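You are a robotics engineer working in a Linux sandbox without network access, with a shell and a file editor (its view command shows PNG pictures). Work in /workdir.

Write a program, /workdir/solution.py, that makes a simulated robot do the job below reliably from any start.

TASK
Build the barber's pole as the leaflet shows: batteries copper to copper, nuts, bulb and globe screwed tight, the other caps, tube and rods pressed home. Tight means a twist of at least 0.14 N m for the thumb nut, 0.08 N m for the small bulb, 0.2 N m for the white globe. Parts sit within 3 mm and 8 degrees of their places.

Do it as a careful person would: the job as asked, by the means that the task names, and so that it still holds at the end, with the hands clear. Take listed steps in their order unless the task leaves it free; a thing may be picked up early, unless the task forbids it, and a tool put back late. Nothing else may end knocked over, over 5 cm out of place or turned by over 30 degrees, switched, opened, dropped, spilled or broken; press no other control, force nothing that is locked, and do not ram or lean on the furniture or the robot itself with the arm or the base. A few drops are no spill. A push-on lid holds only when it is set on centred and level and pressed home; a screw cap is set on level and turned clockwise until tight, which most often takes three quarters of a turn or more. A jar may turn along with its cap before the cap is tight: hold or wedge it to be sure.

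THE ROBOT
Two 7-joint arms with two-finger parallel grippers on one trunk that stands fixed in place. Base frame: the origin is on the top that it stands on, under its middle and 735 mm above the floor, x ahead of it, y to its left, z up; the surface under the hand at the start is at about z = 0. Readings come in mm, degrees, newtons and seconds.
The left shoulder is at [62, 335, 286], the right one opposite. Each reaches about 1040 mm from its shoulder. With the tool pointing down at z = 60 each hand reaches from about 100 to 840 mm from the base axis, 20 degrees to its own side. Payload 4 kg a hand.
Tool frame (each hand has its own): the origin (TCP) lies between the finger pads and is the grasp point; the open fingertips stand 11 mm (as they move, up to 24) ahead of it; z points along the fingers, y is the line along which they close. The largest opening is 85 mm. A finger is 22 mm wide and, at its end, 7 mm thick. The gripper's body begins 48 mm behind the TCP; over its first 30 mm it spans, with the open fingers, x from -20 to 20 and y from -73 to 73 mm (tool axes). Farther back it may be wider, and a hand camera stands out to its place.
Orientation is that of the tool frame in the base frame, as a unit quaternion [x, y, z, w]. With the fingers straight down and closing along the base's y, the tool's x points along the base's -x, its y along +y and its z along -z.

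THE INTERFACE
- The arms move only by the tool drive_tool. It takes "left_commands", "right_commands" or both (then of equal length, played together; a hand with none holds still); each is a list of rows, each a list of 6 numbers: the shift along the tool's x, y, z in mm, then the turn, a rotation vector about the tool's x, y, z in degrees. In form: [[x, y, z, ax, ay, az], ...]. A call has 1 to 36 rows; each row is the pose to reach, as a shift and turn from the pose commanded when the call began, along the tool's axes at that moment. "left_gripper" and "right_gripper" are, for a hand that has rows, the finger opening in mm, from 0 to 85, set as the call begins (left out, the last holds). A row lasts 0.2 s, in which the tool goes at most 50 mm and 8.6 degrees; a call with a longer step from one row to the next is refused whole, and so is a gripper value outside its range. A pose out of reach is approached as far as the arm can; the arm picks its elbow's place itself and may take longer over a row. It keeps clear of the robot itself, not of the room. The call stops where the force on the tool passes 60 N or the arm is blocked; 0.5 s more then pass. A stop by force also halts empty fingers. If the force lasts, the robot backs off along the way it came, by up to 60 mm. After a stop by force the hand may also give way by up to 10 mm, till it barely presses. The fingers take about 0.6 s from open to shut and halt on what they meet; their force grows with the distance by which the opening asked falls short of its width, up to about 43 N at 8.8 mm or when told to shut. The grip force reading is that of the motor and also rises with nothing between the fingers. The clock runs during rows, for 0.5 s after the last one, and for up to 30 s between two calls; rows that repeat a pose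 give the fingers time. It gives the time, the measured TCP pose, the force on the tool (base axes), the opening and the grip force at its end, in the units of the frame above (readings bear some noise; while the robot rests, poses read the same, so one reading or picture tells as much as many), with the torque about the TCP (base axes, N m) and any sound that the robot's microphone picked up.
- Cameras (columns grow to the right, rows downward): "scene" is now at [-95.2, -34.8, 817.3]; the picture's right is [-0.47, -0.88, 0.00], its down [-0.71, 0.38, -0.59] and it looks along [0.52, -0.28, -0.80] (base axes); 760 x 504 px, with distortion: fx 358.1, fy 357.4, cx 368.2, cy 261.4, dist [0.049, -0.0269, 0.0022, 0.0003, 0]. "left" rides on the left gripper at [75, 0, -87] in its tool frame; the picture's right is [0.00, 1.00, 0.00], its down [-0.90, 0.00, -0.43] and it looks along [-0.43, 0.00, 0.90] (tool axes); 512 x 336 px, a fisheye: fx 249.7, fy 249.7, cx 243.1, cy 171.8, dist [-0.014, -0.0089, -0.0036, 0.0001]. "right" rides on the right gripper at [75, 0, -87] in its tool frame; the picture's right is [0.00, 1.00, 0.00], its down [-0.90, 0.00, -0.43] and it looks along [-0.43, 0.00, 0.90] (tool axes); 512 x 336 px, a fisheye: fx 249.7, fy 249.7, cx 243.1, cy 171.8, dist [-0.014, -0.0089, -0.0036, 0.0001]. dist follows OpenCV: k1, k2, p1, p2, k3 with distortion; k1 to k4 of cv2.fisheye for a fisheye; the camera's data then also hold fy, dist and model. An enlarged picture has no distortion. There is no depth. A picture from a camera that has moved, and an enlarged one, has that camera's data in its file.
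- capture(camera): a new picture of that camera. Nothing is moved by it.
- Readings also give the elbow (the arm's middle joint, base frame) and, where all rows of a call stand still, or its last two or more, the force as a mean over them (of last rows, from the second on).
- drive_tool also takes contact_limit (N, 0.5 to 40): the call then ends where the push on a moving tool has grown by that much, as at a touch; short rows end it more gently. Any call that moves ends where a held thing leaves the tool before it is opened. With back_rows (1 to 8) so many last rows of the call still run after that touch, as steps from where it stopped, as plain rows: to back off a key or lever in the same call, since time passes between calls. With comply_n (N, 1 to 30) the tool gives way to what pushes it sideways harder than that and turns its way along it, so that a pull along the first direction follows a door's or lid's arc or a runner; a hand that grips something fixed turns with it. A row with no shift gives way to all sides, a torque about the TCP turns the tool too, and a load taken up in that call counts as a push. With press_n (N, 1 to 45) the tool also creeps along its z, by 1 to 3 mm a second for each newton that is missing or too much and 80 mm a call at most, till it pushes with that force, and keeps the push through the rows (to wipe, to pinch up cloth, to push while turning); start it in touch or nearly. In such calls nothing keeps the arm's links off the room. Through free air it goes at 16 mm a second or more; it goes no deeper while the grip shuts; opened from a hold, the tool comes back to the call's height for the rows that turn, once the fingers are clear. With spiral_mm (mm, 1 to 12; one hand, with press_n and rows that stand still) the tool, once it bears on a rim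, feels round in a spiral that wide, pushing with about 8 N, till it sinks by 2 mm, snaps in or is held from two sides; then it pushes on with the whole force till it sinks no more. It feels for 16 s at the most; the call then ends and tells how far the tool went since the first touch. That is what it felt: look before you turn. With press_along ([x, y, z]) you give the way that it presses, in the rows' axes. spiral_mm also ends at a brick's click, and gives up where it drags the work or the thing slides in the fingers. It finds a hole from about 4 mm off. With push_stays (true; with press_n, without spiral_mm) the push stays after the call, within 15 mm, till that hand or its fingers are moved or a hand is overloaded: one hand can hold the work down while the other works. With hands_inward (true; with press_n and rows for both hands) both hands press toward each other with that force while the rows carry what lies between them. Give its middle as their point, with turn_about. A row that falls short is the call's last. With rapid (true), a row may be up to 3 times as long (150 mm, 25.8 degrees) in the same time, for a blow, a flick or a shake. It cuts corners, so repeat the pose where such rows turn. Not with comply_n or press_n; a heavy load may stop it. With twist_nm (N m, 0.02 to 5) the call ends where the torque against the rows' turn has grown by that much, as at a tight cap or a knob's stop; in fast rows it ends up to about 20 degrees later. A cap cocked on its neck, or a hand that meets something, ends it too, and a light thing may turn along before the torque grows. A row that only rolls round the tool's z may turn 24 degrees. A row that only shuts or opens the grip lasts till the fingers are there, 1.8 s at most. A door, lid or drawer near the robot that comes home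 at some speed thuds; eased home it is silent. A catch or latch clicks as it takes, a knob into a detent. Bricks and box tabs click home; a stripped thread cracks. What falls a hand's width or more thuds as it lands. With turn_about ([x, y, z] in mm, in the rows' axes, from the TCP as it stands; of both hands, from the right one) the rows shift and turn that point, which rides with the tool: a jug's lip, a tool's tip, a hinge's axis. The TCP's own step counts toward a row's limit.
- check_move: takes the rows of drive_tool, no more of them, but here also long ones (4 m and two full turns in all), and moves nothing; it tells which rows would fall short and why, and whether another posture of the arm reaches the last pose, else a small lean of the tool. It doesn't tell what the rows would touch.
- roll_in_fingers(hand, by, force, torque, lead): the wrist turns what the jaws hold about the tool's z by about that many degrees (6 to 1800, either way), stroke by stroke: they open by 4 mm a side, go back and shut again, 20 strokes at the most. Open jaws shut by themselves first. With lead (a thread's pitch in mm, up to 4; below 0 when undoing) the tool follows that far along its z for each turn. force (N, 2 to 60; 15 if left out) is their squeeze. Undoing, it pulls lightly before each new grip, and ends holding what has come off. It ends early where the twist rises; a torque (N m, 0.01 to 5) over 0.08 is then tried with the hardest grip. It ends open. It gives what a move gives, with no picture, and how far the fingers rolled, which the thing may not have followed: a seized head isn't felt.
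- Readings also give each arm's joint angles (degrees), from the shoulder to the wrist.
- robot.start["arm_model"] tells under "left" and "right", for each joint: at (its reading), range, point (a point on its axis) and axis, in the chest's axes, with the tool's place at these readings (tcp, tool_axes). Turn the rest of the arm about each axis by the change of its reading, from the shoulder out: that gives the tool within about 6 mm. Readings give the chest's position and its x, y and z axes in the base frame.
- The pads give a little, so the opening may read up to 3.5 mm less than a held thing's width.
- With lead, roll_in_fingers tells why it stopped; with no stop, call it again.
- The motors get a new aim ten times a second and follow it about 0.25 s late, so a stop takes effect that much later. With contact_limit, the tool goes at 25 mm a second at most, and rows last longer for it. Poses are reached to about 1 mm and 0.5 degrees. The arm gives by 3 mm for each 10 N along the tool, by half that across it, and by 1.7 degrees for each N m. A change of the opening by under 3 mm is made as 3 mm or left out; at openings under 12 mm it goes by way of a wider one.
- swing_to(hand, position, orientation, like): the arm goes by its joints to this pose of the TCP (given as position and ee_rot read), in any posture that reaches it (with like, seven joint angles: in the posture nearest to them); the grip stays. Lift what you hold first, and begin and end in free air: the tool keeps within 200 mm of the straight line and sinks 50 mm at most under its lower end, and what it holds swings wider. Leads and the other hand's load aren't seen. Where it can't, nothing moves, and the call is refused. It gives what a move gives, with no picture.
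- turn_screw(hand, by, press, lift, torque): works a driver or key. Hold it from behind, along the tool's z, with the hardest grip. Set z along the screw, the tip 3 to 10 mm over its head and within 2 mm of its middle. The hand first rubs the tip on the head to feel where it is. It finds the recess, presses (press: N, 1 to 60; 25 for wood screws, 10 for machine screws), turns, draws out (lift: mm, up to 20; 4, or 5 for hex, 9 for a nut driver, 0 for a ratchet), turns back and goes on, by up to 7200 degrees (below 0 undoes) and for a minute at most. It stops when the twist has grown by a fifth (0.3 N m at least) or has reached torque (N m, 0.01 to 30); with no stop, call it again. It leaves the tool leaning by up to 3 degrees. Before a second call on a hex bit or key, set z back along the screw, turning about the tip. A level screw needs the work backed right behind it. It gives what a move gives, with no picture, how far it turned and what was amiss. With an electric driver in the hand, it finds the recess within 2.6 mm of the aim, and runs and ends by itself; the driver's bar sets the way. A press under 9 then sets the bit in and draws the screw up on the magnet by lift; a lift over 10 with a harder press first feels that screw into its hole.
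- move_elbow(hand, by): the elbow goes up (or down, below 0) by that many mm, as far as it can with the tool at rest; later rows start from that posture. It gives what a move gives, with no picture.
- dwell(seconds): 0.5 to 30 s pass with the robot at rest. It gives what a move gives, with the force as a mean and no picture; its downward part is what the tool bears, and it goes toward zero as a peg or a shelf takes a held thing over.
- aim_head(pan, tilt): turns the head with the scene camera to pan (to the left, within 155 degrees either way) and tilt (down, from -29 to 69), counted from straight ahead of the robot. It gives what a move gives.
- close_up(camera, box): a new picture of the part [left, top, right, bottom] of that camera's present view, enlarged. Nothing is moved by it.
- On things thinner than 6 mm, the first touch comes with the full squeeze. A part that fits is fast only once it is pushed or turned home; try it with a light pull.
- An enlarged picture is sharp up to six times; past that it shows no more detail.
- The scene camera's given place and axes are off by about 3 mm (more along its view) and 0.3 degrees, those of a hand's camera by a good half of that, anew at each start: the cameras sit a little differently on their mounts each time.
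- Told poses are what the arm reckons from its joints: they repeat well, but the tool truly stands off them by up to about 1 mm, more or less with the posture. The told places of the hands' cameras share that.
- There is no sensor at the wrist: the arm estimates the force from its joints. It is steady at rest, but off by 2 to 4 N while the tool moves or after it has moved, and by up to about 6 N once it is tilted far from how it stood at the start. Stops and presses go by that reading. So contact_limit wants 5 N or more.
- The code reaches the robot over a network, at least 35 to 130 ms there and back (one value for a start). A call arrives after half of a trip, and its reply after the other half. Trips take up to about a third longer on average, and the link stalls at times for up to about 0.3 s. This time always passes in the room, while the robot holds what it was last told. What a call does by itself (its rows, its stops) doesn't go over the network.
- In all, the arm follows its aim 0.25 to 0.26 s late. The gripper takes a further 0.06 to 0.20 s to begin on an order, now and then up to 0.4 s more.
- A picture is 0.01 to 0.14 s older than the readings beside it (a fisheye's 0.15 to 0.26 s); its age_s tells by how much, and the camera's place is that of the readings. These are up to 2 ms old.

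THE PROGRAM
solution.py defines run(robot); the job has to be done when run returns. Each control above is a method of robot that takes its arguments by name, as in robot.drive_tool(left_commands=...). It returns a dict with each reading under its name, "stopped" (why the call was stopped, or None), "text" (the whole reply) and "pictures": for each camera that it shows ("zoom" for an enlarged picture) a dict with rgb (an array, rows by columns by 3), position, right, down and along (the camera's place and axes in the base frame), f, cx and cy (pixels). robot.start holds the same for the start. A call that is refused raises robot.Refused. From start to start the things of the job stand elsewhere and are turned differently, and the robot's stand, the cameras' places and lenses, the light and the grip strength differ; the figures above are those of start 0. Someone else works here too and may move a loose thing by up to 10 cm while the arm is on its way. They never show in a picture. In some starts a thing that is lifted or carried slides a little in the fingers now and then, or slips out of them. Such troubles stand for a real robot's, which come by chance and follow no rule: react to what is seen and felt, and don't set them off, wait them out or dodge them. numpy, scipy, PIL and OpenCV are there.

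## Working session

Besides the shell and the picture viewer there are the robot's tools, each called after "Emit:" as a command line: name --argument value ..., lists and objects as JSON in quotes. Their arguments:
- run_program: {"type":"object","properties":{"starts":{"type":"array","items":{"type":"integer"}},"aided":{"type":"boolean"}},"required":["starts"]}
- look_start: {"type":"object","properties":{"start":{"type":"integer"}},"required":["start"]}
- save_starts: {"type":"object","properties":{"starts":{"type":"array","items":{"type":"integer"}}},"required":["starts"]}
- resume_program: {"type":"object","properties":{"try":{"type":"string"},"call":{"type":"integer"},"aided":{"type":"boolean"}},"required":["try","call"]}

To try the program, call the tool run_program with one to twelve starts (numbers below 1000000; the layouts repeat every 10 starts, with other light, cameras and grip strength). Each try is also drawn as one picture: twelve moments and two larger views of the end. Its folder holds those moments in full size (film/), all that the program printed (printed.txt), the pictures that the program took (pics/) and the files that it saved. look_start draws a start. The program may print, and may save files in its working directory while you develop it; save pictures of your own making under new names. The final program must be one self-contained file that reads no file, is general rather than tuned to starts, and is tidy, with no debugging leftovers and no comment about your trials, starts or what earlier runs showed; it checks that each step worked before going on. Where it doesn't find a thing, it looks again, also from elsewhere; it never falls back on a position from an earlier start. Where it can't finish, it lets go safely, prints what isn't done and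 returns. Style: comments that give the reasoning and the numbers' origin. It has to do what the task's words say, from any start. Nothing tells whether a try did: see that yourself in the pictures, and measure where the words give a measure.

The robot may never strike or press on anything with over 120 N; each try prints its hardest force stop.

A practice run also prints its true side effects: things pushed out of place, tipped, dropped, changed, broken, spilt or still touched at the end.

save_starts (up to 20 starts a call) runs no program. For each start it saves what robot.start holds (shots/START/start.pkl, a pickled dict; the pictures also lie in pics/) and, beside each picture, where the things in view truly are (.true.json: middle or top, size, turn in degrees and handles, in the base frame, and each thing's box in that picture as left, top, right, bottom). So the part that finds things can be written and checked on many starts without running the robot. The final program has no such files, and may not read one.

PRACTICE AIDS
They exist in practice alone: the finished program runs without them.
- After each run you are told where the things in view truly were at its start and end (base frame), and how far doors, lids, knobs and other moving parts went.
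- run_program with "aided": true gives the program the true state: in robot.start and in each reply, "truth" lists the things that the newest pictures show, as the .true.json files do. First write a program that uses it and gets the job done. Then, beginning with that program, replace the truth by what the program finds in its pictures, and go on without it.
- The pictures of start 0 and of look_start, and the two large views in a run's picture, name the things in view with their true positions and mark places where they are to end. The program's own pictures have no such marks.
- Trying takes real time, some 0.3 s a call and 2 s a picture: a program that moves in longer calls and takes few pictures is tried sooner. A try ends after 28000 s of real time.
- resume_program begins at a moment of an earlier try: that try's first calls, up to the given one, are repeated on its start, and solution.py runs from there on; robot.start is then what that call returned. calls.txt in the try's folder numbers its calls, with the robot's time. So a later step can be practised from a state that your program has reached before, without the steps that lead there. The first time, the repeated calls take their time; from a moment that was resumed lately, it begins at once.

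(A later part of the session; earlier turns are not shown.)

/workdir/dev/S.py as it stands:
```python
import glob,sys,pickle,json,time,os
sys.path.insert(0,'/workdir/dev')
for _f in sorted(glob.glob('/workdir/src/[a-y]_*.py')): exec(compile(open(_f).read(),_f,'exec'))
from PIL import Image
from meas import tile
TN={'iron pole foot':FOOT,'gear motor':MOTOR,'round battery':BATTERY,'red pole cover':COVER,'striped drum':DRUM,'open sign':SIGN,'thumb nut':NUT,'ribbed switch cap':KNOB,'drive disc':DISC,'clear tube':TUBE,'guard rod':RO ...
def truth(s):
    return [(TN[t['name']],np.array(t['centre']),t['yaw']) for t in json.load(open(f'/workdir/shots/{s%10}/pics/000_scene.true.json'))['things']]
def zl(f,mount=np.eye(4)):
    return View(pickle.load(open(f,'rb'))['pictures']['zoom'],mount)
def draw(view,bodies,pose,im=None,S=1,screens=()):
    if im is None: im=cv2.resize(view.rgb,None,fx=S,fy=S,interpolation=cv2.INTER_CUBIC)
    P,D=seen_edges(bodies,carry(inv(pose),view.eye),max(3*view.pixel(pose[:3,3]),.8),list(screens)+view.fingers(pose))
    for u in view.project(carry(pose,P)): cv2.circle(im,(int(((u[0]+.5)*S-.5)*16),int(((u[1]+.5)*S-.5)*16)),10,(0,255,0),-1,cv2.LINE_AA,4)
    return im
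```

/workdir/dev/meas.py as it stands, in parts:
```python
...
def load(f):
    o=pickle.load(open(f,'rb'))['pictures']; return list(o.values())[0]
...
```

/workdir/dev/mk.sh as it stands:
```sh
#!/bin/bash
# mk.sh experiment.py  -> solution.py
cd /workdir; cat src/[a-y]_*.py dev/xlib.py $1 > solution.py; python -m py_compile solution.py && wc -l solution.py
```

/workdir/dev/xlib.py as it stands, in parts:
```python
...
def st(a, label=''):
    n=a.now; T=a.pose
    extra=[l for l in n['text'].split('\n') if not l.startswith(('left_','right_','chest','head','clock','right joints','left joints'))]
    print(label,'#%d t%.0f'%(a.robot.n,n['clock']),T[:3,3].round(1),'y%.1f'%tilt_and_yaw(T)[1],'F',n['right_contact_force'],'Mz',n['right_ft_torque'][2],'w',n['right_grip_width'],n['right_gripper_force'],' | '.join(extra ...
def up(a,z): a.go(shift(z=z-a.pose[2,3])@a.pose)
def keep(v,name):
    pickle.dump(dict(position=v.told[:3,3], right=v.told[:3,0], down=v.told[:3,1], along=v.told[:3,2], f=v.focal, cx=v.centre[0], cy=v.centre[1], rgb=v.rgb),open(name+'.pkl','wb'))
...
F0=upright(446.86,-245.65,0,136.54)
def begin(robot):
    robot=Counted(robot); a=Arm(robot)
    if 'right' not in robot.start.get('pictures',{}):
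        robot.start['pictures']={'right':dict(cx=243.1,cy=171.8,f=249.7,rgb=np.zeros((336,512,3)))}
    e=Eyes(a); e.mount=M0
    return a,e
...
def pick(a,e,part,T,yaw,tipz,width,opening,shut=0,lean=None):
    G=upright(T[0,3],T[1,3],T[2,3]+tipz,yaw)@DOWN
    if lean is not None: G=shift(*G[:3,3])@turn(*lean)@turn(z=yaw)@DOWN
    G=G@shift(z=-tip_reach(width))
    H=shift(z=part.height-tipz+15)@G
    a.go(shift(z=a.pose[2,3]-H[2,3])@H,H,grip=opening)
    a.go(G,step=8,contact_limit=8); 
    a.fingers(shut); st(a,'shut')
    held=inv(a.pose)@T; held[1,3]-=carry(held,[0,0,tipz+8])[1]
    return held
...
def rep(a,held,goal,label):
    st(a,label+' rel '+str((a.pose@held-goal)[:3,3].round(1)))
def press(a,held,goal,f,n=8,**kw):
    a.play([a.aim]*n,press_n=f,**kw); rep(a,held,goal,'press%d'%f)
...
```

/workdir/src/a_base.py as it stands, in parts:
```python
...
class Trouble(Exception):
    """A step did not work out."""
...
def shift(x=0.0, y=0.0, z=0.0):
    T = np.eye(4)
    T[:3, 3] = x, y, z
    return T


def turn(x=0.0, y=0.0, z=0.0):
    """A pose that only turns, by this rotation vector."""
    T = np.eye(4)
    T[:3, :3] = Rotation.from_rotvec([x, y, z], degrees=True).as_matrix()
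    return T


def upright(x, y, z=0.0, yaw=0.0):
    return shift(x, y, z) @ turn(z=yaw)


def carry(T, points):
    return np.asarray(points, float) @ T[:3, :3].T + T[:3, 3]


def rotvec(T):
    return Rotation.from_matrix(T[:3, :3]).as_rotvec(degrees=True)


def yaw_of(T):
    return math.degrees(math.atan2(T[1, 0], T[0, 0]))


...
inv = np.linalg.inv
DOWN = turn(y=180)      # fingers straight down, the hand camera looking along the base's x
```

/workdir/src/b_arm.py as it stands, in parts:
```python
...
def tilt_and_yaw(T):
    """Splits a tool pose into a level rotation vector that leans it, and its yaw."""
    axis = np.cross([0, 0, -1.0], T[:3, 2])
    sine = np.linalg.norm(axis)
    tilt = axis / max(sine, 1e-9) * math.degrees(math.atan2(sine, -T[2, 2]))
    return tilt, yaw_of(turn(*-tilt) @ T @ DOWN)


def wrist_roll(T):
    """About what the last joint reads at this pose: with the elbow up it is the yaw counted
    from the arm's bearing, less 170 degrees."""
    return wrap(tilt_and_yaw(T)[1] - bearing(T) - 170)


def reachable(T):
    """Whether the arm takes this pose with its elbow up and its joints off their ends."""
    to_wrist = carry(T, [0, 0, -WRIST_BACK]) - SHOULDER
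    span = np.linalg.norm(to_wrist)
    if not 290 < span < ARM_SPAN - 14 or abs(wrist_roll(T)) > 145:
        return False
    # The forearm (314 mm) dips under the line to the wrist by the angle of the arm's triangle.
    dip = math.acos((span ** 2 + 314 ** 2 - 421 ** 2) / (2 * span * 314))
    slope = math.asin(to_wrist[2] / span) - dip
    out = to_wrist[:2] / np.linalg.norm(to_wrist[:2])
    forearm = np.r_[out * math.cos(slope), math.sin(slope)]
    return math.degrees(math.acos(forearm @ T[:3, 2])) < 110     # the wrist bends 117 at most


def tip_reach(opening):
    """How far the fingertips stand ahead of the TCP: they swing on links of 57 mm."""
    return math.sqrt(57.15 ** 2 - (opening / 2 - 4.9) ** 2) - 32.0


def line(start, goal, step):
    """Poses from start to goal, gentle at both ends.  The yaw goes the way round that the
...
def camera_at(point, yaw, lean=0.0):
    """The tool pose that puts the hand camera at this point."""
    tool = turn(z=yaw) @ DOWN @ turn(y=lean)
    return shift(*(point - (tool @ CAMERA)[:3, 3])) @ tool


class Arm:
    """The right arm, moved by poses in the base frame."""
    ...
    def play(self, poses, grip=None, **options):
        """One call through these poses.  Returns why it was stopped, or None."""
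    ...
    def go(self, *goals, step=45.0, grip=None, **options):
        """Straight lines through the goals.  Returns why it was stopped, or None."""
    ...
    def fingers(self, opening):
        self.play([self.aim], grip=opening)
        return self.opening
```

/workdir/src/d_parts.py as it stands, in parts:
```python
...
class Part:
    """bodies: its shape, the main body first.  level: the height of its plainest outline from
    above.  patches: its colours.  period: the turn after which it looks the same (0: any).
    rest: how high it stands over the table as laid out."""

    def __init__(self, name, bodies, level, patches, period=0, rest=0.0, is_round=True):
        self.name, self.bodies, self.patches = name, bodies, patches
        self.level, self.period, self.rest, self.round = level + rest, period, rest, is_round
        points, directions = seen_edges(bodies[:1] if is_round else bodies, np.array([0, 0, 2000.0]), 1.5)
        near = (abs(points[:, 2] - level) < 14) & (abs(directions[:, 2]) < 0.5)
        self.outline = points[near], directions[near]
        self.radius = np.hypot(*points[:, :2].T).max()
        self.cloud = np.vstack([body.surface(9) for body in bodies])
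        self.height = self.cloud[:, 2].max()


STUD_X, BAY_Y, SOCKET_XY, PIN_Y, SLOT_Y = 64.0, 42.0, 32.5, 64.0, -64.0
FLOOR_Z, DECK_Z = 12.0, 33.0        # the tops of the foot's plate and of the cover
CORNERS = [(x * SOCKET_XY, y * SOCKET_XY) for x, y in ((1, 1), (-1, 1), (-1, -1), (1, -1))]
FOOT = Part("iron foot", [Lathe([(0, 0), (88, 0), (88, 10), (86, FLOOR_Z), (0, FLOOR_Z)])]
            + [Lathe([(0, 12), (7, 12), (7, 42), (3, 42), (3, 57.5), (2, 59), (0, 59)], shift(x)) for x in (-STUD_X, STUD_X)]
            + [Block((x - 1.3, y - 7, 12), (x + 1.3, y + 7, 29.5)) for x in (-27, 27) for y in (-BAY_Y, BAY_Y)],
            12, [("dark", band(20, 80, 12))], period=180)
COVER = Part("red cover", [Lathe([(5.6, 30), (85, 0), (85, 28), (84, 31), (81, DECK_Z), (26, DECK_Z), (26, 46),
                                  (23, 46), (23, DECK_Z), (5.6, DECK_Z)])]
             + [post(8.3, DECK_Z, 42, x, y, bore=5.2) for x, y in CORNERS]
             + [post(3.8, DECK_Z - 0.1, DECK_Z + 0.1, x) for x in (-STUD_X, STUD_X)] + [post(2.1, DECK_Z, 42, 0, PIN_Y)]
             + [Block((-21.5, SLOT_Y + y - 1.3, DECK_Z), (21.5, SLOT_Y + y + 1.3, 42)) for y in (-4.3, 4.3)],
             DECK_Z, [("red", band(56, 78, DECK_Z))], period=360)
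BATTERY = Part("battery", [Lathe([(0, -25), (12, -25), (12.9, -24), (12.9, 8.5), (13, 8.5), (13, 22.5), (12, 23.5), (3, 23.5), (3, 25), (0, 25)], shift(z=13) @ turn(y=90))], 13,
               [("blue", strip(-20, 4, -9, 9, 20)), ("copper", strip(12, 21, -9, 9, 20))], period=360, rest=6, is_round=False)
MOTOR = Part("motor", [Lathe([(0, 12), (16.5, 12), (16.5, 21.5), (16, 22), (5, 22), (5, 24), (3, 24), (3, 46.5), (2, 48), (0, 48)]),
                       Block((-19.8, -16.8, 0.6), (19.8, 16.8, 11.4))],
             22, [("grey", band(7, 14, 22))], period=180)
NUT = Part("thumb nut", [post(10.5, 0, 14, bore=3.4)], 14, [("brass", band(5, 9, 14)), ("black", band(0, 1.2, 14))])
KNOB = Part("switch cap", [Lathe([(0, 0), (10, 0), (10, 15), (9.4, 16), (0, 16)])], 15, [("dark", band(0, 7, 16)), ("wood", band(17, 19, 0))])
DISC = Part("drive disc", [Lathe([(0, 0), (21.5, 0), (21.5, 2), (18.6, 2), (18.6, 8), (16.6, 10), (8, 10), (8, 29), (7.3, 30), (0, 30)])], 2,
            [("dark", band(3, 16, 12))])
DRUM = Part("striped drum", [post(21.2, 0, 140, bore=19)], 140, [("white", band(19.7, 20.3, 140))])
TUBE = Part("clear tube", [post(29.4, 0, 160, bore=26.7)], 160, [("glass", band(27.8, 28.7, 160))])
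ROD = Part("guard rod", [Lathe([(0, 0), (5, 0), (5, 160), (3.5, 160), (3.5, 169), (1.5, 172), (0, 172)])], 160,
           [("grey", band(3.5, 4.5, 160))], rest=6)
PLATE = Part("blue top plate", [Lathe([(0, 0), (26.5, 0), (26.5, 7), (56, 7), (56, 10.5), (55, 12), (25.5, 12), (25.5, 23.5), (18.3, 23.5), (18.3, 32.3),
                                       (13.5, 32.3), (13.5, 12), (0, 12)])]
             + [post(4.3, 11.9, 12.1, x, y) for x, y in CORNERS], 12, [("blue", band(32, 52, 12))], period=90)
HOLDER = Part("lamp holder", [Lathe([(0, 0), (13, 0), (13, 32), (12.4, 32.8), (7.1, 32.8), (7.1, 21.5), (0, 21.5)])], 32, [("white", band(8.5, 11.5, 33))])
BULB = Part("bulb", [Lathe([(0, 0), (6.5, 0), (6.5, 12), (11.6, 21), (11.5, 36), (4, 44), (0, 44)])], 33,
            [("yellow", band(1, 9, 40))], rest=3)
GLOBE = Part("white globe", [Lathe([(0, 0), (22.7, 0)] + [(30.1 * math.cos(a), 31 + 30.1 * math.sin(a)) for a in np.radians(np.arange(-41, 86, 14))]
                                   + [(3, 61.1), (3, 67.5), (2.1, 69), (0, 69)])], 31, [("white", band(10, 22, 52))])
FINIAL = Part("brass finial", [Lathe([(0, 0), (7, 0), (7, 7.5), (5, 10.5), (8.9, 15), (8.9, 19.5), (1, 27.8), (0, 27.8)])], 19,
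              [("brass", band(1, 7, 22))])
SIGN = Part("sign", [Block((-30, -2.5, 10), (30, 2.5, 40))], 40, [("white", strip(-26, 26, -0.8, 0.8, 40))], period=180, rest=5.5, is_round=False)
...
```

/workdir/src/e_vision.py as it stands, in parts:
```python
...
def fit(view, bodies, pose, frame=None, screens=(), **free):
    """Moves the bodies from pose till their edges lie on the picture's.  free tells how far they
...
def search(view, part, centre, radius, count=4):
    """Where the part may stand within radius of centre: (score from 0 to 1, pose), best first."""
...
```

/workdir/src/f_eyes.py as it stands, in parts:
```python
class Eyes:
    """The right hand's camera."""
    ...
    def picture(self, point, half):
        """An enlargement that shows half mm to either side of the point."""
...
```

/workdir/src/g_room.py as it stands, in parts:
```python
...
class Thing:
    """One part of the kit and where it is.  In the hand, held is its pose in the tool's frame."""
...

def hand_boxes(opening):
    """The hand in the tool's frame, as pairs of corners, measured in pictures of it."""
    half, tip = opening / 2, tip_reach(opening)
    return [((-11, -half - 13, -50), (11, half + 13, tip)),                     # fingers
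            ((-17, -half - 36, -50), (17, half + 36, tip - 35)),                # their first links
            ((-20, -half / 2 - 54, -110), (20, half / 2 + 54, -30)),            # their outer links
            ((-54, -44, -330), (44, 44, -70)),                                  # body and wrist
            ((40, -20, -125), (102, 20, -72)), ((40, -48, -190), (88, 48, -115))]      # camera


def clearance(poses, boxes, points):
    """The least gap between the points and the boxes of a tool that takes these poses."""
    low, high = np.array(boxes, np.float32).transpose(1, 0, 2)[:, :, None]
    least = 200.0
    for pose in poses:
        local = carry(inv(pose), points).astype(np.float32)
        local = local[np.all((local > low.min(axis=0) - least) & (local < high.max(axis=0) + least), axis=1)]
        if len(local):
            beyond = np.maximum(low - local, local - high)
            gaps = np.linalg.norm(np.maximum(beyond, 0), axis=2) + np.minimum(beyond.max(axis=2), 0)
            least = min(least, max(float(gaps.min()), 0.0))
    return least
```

```bash
cd /workdir; python - <<'E'
p='src/d_parts.py'; s=open(p).read()
s=s.replace('''    rest: how high it stands over the table as laid out."""''','''    rest: how high it stands over the table as laid out."""''')
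s+='''

class Hold:
    """How a part is taken.  tips: the height on the part down to which the fingertips go.
    width: the part's width there.  yaws: the tool's yaws on the part (None: any).  squeeze:
    by how much the fingers are told to shut past the width (None: all the way)."""

    def __init__(self, tips, width, yaws=None, squeeze=None, spare=14.0):
        self.tips, self.width, self.yaws = tips, width, yaws
        self.shut = 0.0 if squeeze is None else width - squeeze
        self.open = width + spare


HOLDS = {
    BATTERY: Hold(5, 25.8, (0, 180), spare=10),         # the other battery lies 26 mm off
    MOTOR: Hold(13, 33, (90, 270)),                     # the fingers stay clear of the batteries
    COVER: Hold(DECK_Z + 1.3, 52, (0, 90, 180, 270)),   # by its ring, between the sockets
    NUT: Hold(2, 20.5),
    KNOB: Hold(2.5, 19.5),
    DISC: Hold(14, 16),                                 # the fingertips stay over the cover's ring
    DRUM: Hold(108, 42, squeeze=4),                     # card
    TUBE: Hold(128, 58.8),
    ROD: Hold(135, 10),
    PLATE: Hold(13.3, 51, (0, 90, 180, 270)),           # by its lower boss, between the rods' tips
    HOLDER: Hold(22.5, 26),                             # the rest of it goes into the plate
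    BULB: Hold(19, 23),
    GLOBE: Hold(19, 60, spare=16),
    FINIAL: Hold(7, 17.8),
    SIGN: Hold(20, 60, (90, 270), spare=12),
}
'''
open(p,'w').write(s)
E
cat > src/h_build.py <<'E'


# ----------------------------------------------------------------------------- building

class Lost(Trouble):
    """The part has left the fingers."""


def raised(pose, z):
    return shift(z=max(z - pose[2, 3], 0)) @ pose


class Builder:
    def __init__(self, robot):
        self.arm = Arm(robot)
        self.eyes = Eyes(self.arm)
        self.things = []

    # ---- moving about

    def obstacles(self, *but):
        return np.vstack([carry(thing.pose, thing.part.cloud) for thing in self.things
                          if thing.held is None and thing not in but])

    def move(self, *goals, **options):
        stopped = self.arm.go(*goals, **options)
        for thing in self.things:
            if thing.held is not None:
                thing.pose = self.arm.pose @ thing.held
                if self.arm.opening < HOLDS[thing.part].width - 5 or "left the tool" in (stopped or ""):
                    thing.held = None
                    raise Lost(f"{thing} slipped out of the fingers")
        if stopped and "contact_limit" not in options:
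            raise Trouble("the arm was stopped: " + stopped)
        return stopped

    def travel(self, goal, grip=None):
        """Up, across and down, as low as leaves 16 mm to everything: what slips then has no far fall."""
        start, points = self.arm.aim, self.obstacles()
        boxes = hand_boxes(self.arm.opening) + (hand_boxes(grip) if grip else [])
        for thing in self.things:
            if thing.held is not None:
                cloud = carry(thing.held, thing.part.cloud)
                boxes.append((cloud.min(axis=0), cloud.max(axis=0)))
        enough = min(16, clearance([goal], boxes, points) - 0.5)
        for z in min(start[2, 3], goal[2, 3]) + np.arange(0, 450, 12):
            way = raised(start, z), raised(goal, z)
            if clearance(line(*way, 12), boxes, points) >= enough:
                break
        if way[0][2, 3] > start[2, 3] and grip:
            self.move(way[0])
        self.move(*way, goal, grip=grip)

    # ---- looking

    def look_down(self, point, distance, half, yaw):
        """A picture from straight over the point, at about this distance and yaw."""
        points, boxes = self.obstacles(), hand_boxes(max(self.arm.opening, 50))
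        options = sorted(itertools.product(range(0, 240, 30), (0, 12, -12, 25), range(-180, 180, 15)),
                         key=lambda option: option[0] + 2 * abs(option[1]) + abs(option[2]) / 2)
        for higher, lean, turned in options:
            pose = camera_at(point + [0, 0, distance + higher], yaw + turned, lean)
            if reachable(pose) and clearance([pose], boxes, points) > 20:
                self.travel(pose, grip=50 if self.arm.opening < 30 else None)
                return self.eyes.picture(point, half)
        raise Trouble("the camera cannot get over a place")

    def locate(self, thing, yaw):
        part = thing.part
        view = self.look_down(thing.pose[:3, 3] * [1, 1, 0] + [0, 0, part.level], 175 + part.radius, part.radius + 22, yaw)
        found = search(view, part, thing.pose[:2, 3], 18)
        log('locate', thing, [(round(s, 2), T[:2, 3].round(1).tolist(), round(yaw_of(T), 1)) for s, T in found[:2]])
        thing.pose = found[0][1]

    # ---- taking

    def plan(self, thing, goals):
        """The best pair of tool poses: one that takes the thing, one that has it at one of the goals."""
        part, hold = thing.part, HOLDS[thing.part]
        points, boxes = self.obstacles(thing), hand_boxes(hold.open) + hand_boxes(hold.width)
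        anyway = range(0, 360, 15)
        if part.period == 0:
            goals = [goal @ turn(z=yaw) for goal in goals for yaw in anyway]
        roll, best = wrist_roll(self.arm.aim), (math.inf, None, None)

        def cost(pose, rise):
            if not (reachable(pose) and reachable(shift(z=rise) @ pose)):
                return math.inf
            gap = clearance([pose], boxes, points)
            return 300 / (gap + 0.1) ** 2 + 100 / (gap + 5)

        for lean in (0, 8, -8, 16, -16, 24, -24):
            if best[0] < 3 * abs(lean):
                break
            # Leaning lowers one corner of the fingertips, which are 22 mm wide.
            tips = shift(z=hold.tips + 11 * abs(math.sin(math.radians(lean))))
            tool = DOWN @ turn(y=lean) @ shift(z=-tip_reach(hold.width))
            grips = [tips @ turn(z=yaw) @ tool for yaw in hold.yaws or anyway]
            takes = [(cost(thing.pose @ grip, 100), grip) for grip in grips]
            puts = {}
            for taking, grip in takes:
                key = 0 if part.period == 0 else id(grip)
                if key not in puts:
                    puts[key] = [(cost(goal @ grip, 40), goal @ grip) for goal in goals]
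                first = wrist_roll(thing.pose @ grip)
                for putting, put in puts[key]:
                    total = taking + putting + 3 * abs(lean) + (abs(first - roll) + abs(wrist_roll(put) - first)) / 30
                    if total < best[0]:
                        best = total, thing.pose @ grip, put
        if best[0] > 400:
            raise Trouble(f"the hand cannot get at {thing}")
        return best[1:]

    def take(self, thing, goals):
        """Picks the thing up.  Returns the goal to which it can be brought as it is held."""
        arm, part, hold = self.arm, thing.part, HOLDS[thing.part]
        self.locate(thing, tilt_and_yaw(self.plan(thing, goals)[0])[1])
        grasp, put = self.plan(thing, goals)
        self.travel(shift(z=part.height - hold.tips + 18) @ grasp, grip=hold.open)
        if self.move(grasp, step=8, contact_limit=8):
            raise Trouble(f"the fingers met something on their way down to {thing}")
        arm.fingers(hold.shut)
        st(arm, 'shut')
        if abs(arm.opening - hold.width) > 3.5:
            arm.fingers(hold.open)
            raise Trouble(f"the fingers did not get hold of {thing}")
        held = inv(arm.pose) @ thing.pose
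        held[1, 3] -= carry(held, [0, 0, hold.tips + 8])[1]     # the fingers have centred it
        thing.held = held
        thing.seen = self.in_hand(thing)
        return put @ inv(grasp) @ thing.pose

    def in_hand(self, thing):
        tool, part = self.arm.pose, thing.part
        view = self.eyes.picture(carry(tool @ thing.held, [0, 0, HOLDS[part].tips + 5]), min(part.radius + 16, 70))
        U, s = fit(view, part.bodies, tool @ thing.held, frame=tool, y=1, z=8)
        V, t = fit(view, part.bodies, tool @ thing.held, frame=tool @ shift(z=15), x=3, y=1, z=8, ay=5)
        D = inv(tool) @ V @ inv(thing.held)
        log('  in hand %.2f' % s, (inv(tool) @ U - thing.held)[:3, 3].round(2), '%.2f' % t, (carry(D, [0, 0, 15]) - [0, 0, 15]).round(2), rotvec(D).round(1))
        return inv(tool) @ U

    # ---- putting

    def over(self, thing, goal):
        """How high the thing in the hand still stands over its goal."""
        return (self.arm.pose @ thing.held)[2, 3] - goal[2, 3]

    def bring(self, thing, goal, entry, draw=0):
        """Brings the thing over its goal, and lowers it till it bears."""
        arm = self.arm
        self.move(shift(z=draw + 20) @ arm.aim, step=20)
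        tool = goal @ inv(thing.held)
        self.travel(shift(z=entry + 14) @ tool)
        self.in_hand(thing)
        self.move(shift(z=entry + 3) @ tool)
        self.move(shift(z=-2) @ tool, step=2, contact_limit=6)
        rep(arm, thing.held, goal, 'touch')

    def let_go(self, thing):
        thing.pose, thing.held, thing.built = self.arm.pose @ thing.held, None, True
        self.arm.fingers(HOLDS[thing.part].width + 9)
E
cat >> dev/xlib.py <<'E'
def log(*a): print(*a)
START0=[(BATTERY,655,-575,149),(BATTERY,681,-532,149),(MOTOR,655,-218,118),(COVER,574,-419,144),(NUT,643,-295,0),(NUT,695,-330,0),(KNOB,290,153,0),(DISC,753,-406,0),(DRUM,286,-301,0),(TUBE,218,-218,0),
 (ROD,197,-62,0),(ROD,179,-26,0),(ROD,162,10,0),(ROD,145,46,0),(PLATE,389,-68,138),(HOLDER,539,-96,0),(BULB,443,42,0),(GLOBE,305,45,0),(FINIAL,347,97,0),(SIGN,225,88,123)]
PLACES=[turn(z=180)@shift(0,BAY_Y,12),shift(0,BAY_Y,12),shift(z=12),shift(z=12),shift(-64,0,45),shift(64,0,45),shift(0,64,45),shift(z=46),shift(z=48),shift(z=45)]+[shift(x,y,45) for x,y in CORNERS]+[shift(z=198),shift(z=210),shift(z=231),shift(z=222),shift(z=283),shift(0,-64,45)]
def builder(robot,done):
    a,e=begin(robot); b=Builder(a.robot); b.arm=a; b.eyes=e
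    b.things=[Thing(p,upright(x,y,p.rest,w)) for p,x,y,w in START0]+[Thing(FOOT,F0)]
    for k in range(done): b.things[k].pose=F0@PLACES[k]; b.things[k].built=True
    return b,a,e
def fetch(b,k,entry,draw=0,goals=None):
    t=b.things[k]
    for n in range(3):
        try:
            goal=b.take(t,goals or [F0@PLACES[k]]); b.bring(t,goal,entry,draw); return t,goal
        except Lost as x:
            print('LOST',x,t.pose[:3,3].round()); t.pose[2,3]=t.part.rest; b.arm.fingers(50)
    raise Trouble('gone')
def spiral(b,t,goal,f=12,r=4):
    b.arm.play([b.arm.aim]*3,press_n=f,spiral_mm=r); rep(b.arm,t.held,goal,'spiral')
def check(b,t,goal,name):
    a=b.arm; b.move(raised(a.aim,goal[2,3]+t.part.height+45)); v=b.eyes.picture(carry(goal,[0,0,t.part.height*0.7]) if t.part.height<60 else carry(goal,[0,0,t.part.height-20]),t.part.radius+20); keep(v,name)
    T,s=fit(v,t.part.bodies,goal,z=12,y=0.3); print('check',name,round(s,2),(T-goal)[:3,3].round(2))
E
cat > x/e6.py <<'E'
def run(robot):
    b,a,e=builder(robot,3)
    r=a.robot.check_move(right_commands=[[0,0,-50,0,0,0],[-700,0,-50,0,0,0]]); print({k:v for k,v in r.items() if not k.startswith(('left','right'))})
    t,goal=fetch(b,3,47)
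    if b.over(t,goal)>2: spiral(b,t,goal)
    if b.over(t,goal)>2: return
    press(a,t.held,goal,15); b.let_go(t); check(b,t,goal,'cover')
    t,goal=fetch(b,4,14); held=t.held
    e.picture(goal[:3,3]+[0,0,10],30)
    press(a,held,goal,8)
    print(a.now['right_joint angles'])
    for k in range(6):
        a.play([a.aim@turn(z=15*i) for i in (1,2)],press_n=6,twist_nm=0.2); rep(a,held,goal,'turn')
        if a.now['stopped']: break
    e.picture(goal[:3,3]+[0,0,10],30)
E
dev/mk.sh x/e6.py; sed -n '78,81p' runs/012_start0/calls.txt
```

```text
1021 solution.py
78 130.5 s drive_tool
79 131.4 s drive_tool
80 133.0 s drive_tool
81 133.1 s close_up
```

Emit:
resume_program --try "012_start0" --call 80

```text
start 0: the program crashed; ended at 133 s after 1 calls; force stops 0; side effects: none; picture: runs/016_start0/film.png
truly, at the start (base frame, mm): iron pole foot middle [446.0, -245.0, 30.0], turned 137.0 degrees; gear motor middle [654.0, -217.0, 24.0], turned 118.0 degrees; round battery middle [654.0, -576.0, 19.0], turned 149.0 degrees; round battery middle [681.0, -531.0, 19.0], turned 149.0 degrees; red pole cover middle [573.0, -418.0, 23.0], turned 144.0 degrees; striped drum middle [285.0, -300.0, 70.0], turned 158.0 degrees; open sign middle [224.0, 88.0, 25.0], turned 123.0 degrees; thumb nut middle [642.0, -294.0, 7.0], turned 116.0 degrees; thumb nut middle [694.0, -329.0, 7.0], turned 99.0 degrees; ribbed switch cap middle [288.0, 153.0, 8.0], turned 136.0 degrees; drive disc middle [753.0, -405.0, 15.0], turned 135.0 degrees; clear tube middle [218.0, -218.0, 80.0], turned 130.0 degrees; guard rod middle [196.0, -62.0, 92.0], turned 116.0 degrees; guard rod middle [178.0, -26.0, 92.0], turned 116.0 degrees; guard rod middle [161.0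, 10.0, 92.0], turned 116.0 degrees; guard rod middle [144.0, 46.0, 92.0], turned 116.0 degrees
truly, at the end (base frame, mm): iron pole foot middle [446.0, -245.0, 30.0], turned 137.0 degrees; gear motor middle [445.0, -245.0, 36.0], turned 137.0 degrees; round battery middle [475.0, -215.0, 25.0], turned -43.0 degrees; round battery middle [418.0, -275.0, 25.0], turned 137.0 degrees; red pole cover middle [573.0, -418.0, 23.0], turned 144.0 degrees; striped drum middle [285.0, -300.0, 70.0], turned 158.0 degrees; open sign middle [224.0, 88.0, 25.0], turned 123.0 degrees; thumb nut middle [642.0, -294.0, 7.0], turned 116.0 degrees; thumb nut middle [694.0, -329.0, 7.0], turned 99.0 degrees; ribbed switch cap middle [288.0, 153.0, 8.0], turned 136.0 degrees; drive disc middle [753.0, -405.0, 15.0], turned 135.0 degrees; clear tube middle [218.0, -218.0, 80.0], turned 130.0 degrees; guard rod middle [196.0, -62.0, 92.0], turned 116.0 degrees; guard rod middle [178.0, -26.0, 92.0], turned 116.0 degrees; guard rod middle [161.0, 10.0, 92.0], turned 116.0 degrees; guard rod middle [144.0, 46.0, 92.0], turned 116.0 degrees
{'stopped': None, 'text': 'every row is in reach', 'every row is in reach': '', 'pictures': {}}
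Traceback (most recent call last):
  File "solution.py", line 1010, in run
    t,goal=fetch(b,3,47)
           ~~~~~^^^^^^^^
  File "solution.py", line 998, in fetch
    goal=b.take(t,goals or [F0@PLACES[k]]); b.bring(t,goal,entry,draw); return t,goal
  File "solution.py", line 874, in take
    self.locate(thing, tilt_and_yaw(self.plan(thing, goals)[0])[1])
                                    ~~~~~~~~~^^^^^^^^^^^^^^
  File "solution.py", line 868, in plan
    raise Trouble(f"the hand cannot get at {thing}")
<run_path>.Trouble: the hand cannot get at the red cover
```

```bash
cd /workdir; python - <<'E'
p='src/g_room.py'; s=open(p).read()
a=s.index('def hand_boxes'); b=s.index('def clearance')
s=s[:a]+'''def hand_boxes(opening, free=0.0):
    """The hand in the tool's frame, as pairs of corners, measured in pictures of it.  What lies
    between the fingers counts as hand, but for the width that is left free."""
    half, tip = opening / 2, tip_reach(opening)
    fingers = [((-11, free / 2, -50), (11, half + 13, tip)), ((-17, free / 2, -50), (17, half + 36, tip - 35))]
    return fingers + [((x0, -y1, z0), (x1, -y0, z1)) for (x0, y0, z0), (x1, y1, z1) in fingers] + [
        ((-20, -half / 2 - 54, -110), (20, half / 2 + 54, -30)),                # the fingers' links
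        ((-54, -44, -330), (44, 44, -70)),                                      # body and wrist
        ((40, -20, -125), (102, 20, -72)), ((40, -48, -190), (88, 48, -115))]   # camera


'''+s[b:]
open(p,'w').write(s)
p='src/h_build.py'; s=open(p).read()
s=s.replace("hand_boxes(hold.open) + hand_boxes(hold.width)","hand_boxes(hold.open, hold.width) + hand_boxes(hold.width, hold.width)")
open(p,'w').write(s)
E
cat > dev/t12.py <<'E'
from S import *
exec(open('xlib.py').read())
class R: 
    Refused=Exception
    start=pickle.load(open('/workdir/shots/0/start.pkl','rb'))
b,a,e=builder(R,0)
for k,t in enumerate(b.things[:-1]):
    t0=time.time()
    try:
        g,p=b.plan(t,[F0@PLACES[k]]); h=HOLDS[t.part]; bx=hand_boxes(h.open,h.width)
        print(t,'%.2fs'%(time.time()-t0),[(tilt_and_yaw(x)[0].round(),round(wrist_roll(x)),round(clearance([x],bx,b.obstacles(t)),1)) for x in (g,p)])
    except Trouble as x: print(x)
    t.pose=F0@PLACES[k]
E
cd dev; python t12.py; ./mk.sh x/e6.py
```

```text
the battery 0.07s [(array([0., 0., 0.]), 1, 6.4), (array([-0., -0., -0.]), 130, 5.9)]
the battery 0.07s [(array([0., 0., 0.]), -3, 51.5), (array([0., 0., 0.]), -43, 5.9)]
the motor 0.07s [(array([-0.,  0.,  0.]), 27, 33.6), (array([-0.,  0.,  0.]), 43, 3.8)]
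the red cover 0.04s [(array([ 0., -0.,  0.]), -107, 81.4), (array([ 0., -0.,  0.]), -137, 13.4)]
the thumb nut 2.29s [(array([ 0., -0.,  0.]), -144, 20.7), (array([ 0., -0.,  0.]), -144, 3.1)]
the thumb nut 2.20s [(array([ 0., -0.,  0.]), -140, 34.8), (array([ 0., -0.,  0.]), -145, 3.1)]
the switch cap 1.42s [(array([ 0., -0.,  0.]), -145, 27.7), (array([ 0., -0.,  0.]), -131, 3.5)]
the drive disc 1.72s [(array([ 0., -0.,  0.]), -134, 200.0), (array([ 0., -0.,  0.]), -137, 2.8)]
the striped drum 0.79s [(array([7., 4., 0.]), -49, 60.7), (array([7., 4., 0.]), -55, 84.2)]
the clear tube 0.65s [(array([-2.,  8.,  0.]), -8, 79.1), (array([-0.,  8.,  0.]), 0, 8.3)]
the guard rod 1.12s [(array([0., 0., 0.]), -114, 19.9), (array([-0.,  0.,  0.]), -3, 6.6)]
the guard rod 0.33s [(array([0., 0., 0.]), -119, 19.3), (array([0., 0., 0.]), -85, 6.6)]
the guard rod 0.91s [(array([0., 0., 0.]), -124, 19.3), (array([-0.,  0.,  0.]), 0, 6.6)]
the guard rod 0.31s [(array([0., 0., 0.]), -128, 114.2), (array([0., 0., 0.]), -98, 6.6)]
the blue top plate 0.08s [(array([0., 0., 0.]), -71, 39.1), (array([0., 0., 0.]), -47, 9.6)]
the lamp holder 3.05s [(array([ 0., -0.,  0.]), -137, 30.8), (array([ 0., -0.,  0.]), -137, 3.7)]
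the bulb 0.28s [(array([ 0., -0.,  0.]), -140, 55.4), (array([ 0., -0.,  0.]), -137, 8.5)]
the white globe 0.26s [(array([0., 0., 0.]), -122, 20.2), (array([ 0., -0.,  0.]), -122, 15.3)]
the brass finial 0.15s [(array([0., 0., 0.]), -122, 49.4), (array([ 0., -0.,  0.]), -107, 6.5)]
the sign 0.16s [(array([-13.,  20.,   0.]), -18, 200.0), (array([-17.,  17.,   0.]), 32, 8.5)]
1022 solution.py
```

```bash
cd /workdir; sed -i 's/if not 290 < span/if not 245 < span/' src/b_arm.py; python - <<'E'
p='src/h_build.py'; s=open(p).read()
s=s.replace("return 300 / (gap + 0.1) ** 2 + 100 / (gap + 5)","return 100 / (gap + 0.1) ** 2 + 150 / (gap + 5) + (wrist_roll(pose) / 90) ** 2")
open(p,'w').write(s)
p='src/g_room.py'; s=open(p).read()
a=s.index('def clearance')
s=s[:a]+'''def clearance(poses, boxes, points):
    """The least gap between the points and the boxes of a tool that takes these poses, up to 40 mm."""
    least = 40.0
    for pose in poses:
        x, y, z = np.float32(carry(inv(pose), points).T)
        for (x0, y0, z0), (x1, y1, z1) in boxes:
            near = (z < z1 + least) & (z > z0 - least)
            if near.any():
                beyond = [np.maximum(np.maximum(low - v[near], v[near] - high), 0)
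                          for v, low, high in ((x, x0, x1), (y, y0, y1), (z, z0, z1))]
                least = min(least, math.sqrt(sum(b * b for b in beyond).min()))
    return least
'''
open(p,'w').write(s)
E
cd dev; python t12.py | cut -c1-130 | sed -n '5,10p;20p'; ./mk.sh x/e6.py
```

```text
the thumb nut 0.44s [(array([0., 0., 0.]), -39, 40.0), (array([0., 0., 0.]), -39, 3.1)]
the thumb nut 0.44s [(array([0., 0., 0.]), -65, 40.0), (array([0., 0., 0.]), -55, 3.1)]
the switch cap 0.27s [(array([0., 0., 0.]), -85, 26.1), (array([0., 0., 0.]), -86, 3.5)]
the drive disc 0.23s [(array([0., 0., 0.]), -44, 40.0), (array([0., 0., 0.]), -47, 2.8)]
the striped drum 0.07s [(array([0., 0., 0.]), -59, 40.0), (array([0., 0., 0.]), -62, 40.0)]
the clear tube 0.06s [(array([0., 0., 0.]), -57, 40.0), (array([0., 0., 0.]), -47, 8.5)]
the sign 0.03s [(array([-13.,  20.,   0.]), -18, 40.0), (array([-17.,  17.,   0.]), 32, 8.5)]
1022 solution.py
```

Emit:
resume_program --try "012_start0" --call 80

```text
start 0: the program ran to its end; ended at 186 s after 36 calls; force stops 0; side effects: pole nut0 is still touched; picture: runs/017_start0/film.png
truly, at the start (base frame, mm): iron pole foot middle [446.0, -245.0, 30.0], turned 137.0 degrees; gear motor middle [654.0, -217.0, 24.0], turned 118.0 degrees; round battery middle [654.0, -576.0, 19.0], turned 149.0 degrees; round battery middle [681.0, -531.0, 19.0], turned 149.0 degrees; red pole cover middle [573.0, -418.0, 23.0], turned 144.0 degrees; striped drum middle [285.0, -300.0, 70.0], turned 158.0 degrees; open sign middle [224.0, 88.0, 25.0], turned 123.0 degrees; thumb nut middle [642.0, -294.0, 7.0], turned 116.0 degrees; thumb nut middle [694.0, -329.0, 7.0], turned 99.0 degrees; ribbed switch cap middle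 [288.0, 153.0, 8.0], turned 136.0 degrees; drive disc middle [753.0, -405.0, 15.0], turned 135.0 degrees; clear tube middle [218.0, -218.0, 80.0], turned 130.0 degrees; guard rod middle [196.0, -62.0, 92.0], turned 116.0 degrees; guard rod middle [178.0, -26.0, 92.0], turned 116.0 degrees; guard rod middle [161.0, 10.0, 92.0], turned 116.0 degrees; guard rod middle [144.0, 46.0, 92.0], turned 116.0 degrees
truly, at the end (base frame, mm): iron pole foot middle [446.0, -245.0, 30.0], turned 137.0 degrees; gear motor middle [445.0, -245.0, 36.0], turned 137.0 degrees; red pole cover middle [447.0, -245.0, 37.0], turned 137.0 degrees; striped drum middle [285.0, -300.0, 70.0], turned 158.0 degrees; open sign middle [224.0, 88.0, 25.0], turned 123.0 degrees; thumb nut middle [492.0, -289.0, 58.0], turned -51.0 degrees; ribbed switch cap middle [288.0, 153.0, 8.0], turned 136.0 degrees; clear tube middle [218.0, -218.0, 80.0], turned 130.0 degrees; guard rod middle [196.0, -62.0, 92.0], turned 116.0 degrees; guard rod middle [178.0, -26.0, 92.0], turned 116.0 degrees; guard rod middle [161.0, 10.0, 92.0], turned 116.0 degrees; guard rod middle [144.0, 46.0, 92.0], turned 116.0 degrees; blue crown middle [388.0, -67.0, 16.0], turned 138.0 degrees; lamp holder middle [537.0, -95.0, 16.0], turned 115.0 degrees; small bulb middle [441.0, 43.0, 26.0], turned 130.0 degrees; white globe middle [303.0, 45.0, 35.0], turned 138.0 degrees
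{'stopped': None, 'text': 'every row is in reach', 'every row is in reach': '', 'pictures': {}}
locate the red cover [(0.65, [574.9, -419.2], 144.1)]
shut #6 t142 [ 575.  -419.2   55.6] y-125.8 F [0.7, -0.3, 3.1] Mz 0.06 w 52.1 42.7 
  in hand 0.65 [0.   0.71 0.51] 0.70 [0.16 0.71 0.38] [ 0.  -0.3  0. ]
  in hand 0.67 [0.   0.66 0.45] 0.71 [0.13 0.67 0.33] [-0.  -0.4  0. ]
touch rel [ 0.7 -0.3  1.4] #12 t154 [ 447.4 -245.6   69. ] y-133.2 F [-2.2, 0.3, -1.1] Mz 0.14 w 52.1 43.0 stopped in row 28 (right hand): TOUCH
press15 rel [1.4 0.3 0.9] #13 t156 [ 448.  -245.2   68.5] y-133.2 F [-4.0, 0.8, 13.1] Mz 0.28 w 52.1 43.5 
check cover 0.39 [ 0.29  0.31 -0.51]
locate the thumb nut [(0.38, [643.6, -295.0], 0.0)]
shut #21 t168 [ 639.8 -295.5   27.8] y179.9 F [-1.2, -1.6, 0.6] Mz 0.07 w 20.3 42.3 
  in hand 0.55 [-0.   -0.14  0.8 ] 0.67 [-1.43 -0.27  2.72] [-0.  5. -0.]
  in hand 0.60 [-0.    0.1   0.29] 0.66 [-1.43  0.05  2.22] [-0.   3.3  0. ]
touch rel [0.2 0.5 6.7] #27 t174 [ 489.8 -290.2   79.5] y-163.5 F [0.2, -1.7, 1.0] Mz 0.24 w 20.3 43.4 stopped in row 8 (right hand): TOUCH
press8 rel [0.2 0.6 6.6] #29 t176 [ 489.8 -290.2   79.4] y-163.5 F [-3.3, -1.2, 7.9] Mz 0.23 w 20.3 42.5 
[-3.8, 31.3, -10.6, 115.6, 9.2, 25.5, 3.6]
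turn rel [0.2 0.3 6.2] #30 t178 [ 489.9 -290.1   79. ] y167.1 F [-0.5, 1.0, 4.0] Mz 0.09 w 20.6 42.5 
turn rel [0.4 0.2 5.7] #31 t180 [ 490.1 -290.4   78.5] y136.8 F [-0.7, 1.6, 2.7] Mz 0.22 w 21.3 43.5 
turn rel [0.5 0.2 5.6] #32 t181 [ 490.1 -290.5   78.4] y106.8 F [-1.6, 2.7, 6.0] Mz 0.1 w 21.7 42.6 
turn rel [0.3 0.3 5.5] #33 t183 [ 489.8 -290.6   78.3] y76.7 F [-3.7, 0.8, 7.5] Mz 0.05 w 21.7 43.0 
turn rel [0.2 0.6 5.5] #34 t184 [ 489.5 -290.4   78.2] y46.5 F [-2.9, 0.7, 6.0] Mz 0.06 w 20.6 42.6 
turn rel [0.1 0.4 5. ] #35 t185 [ 489.3 -290.1   77.7] y16.7 F [-5.1, 2.1, 5.3] Mz 0.03 w 20.3 43.1
```

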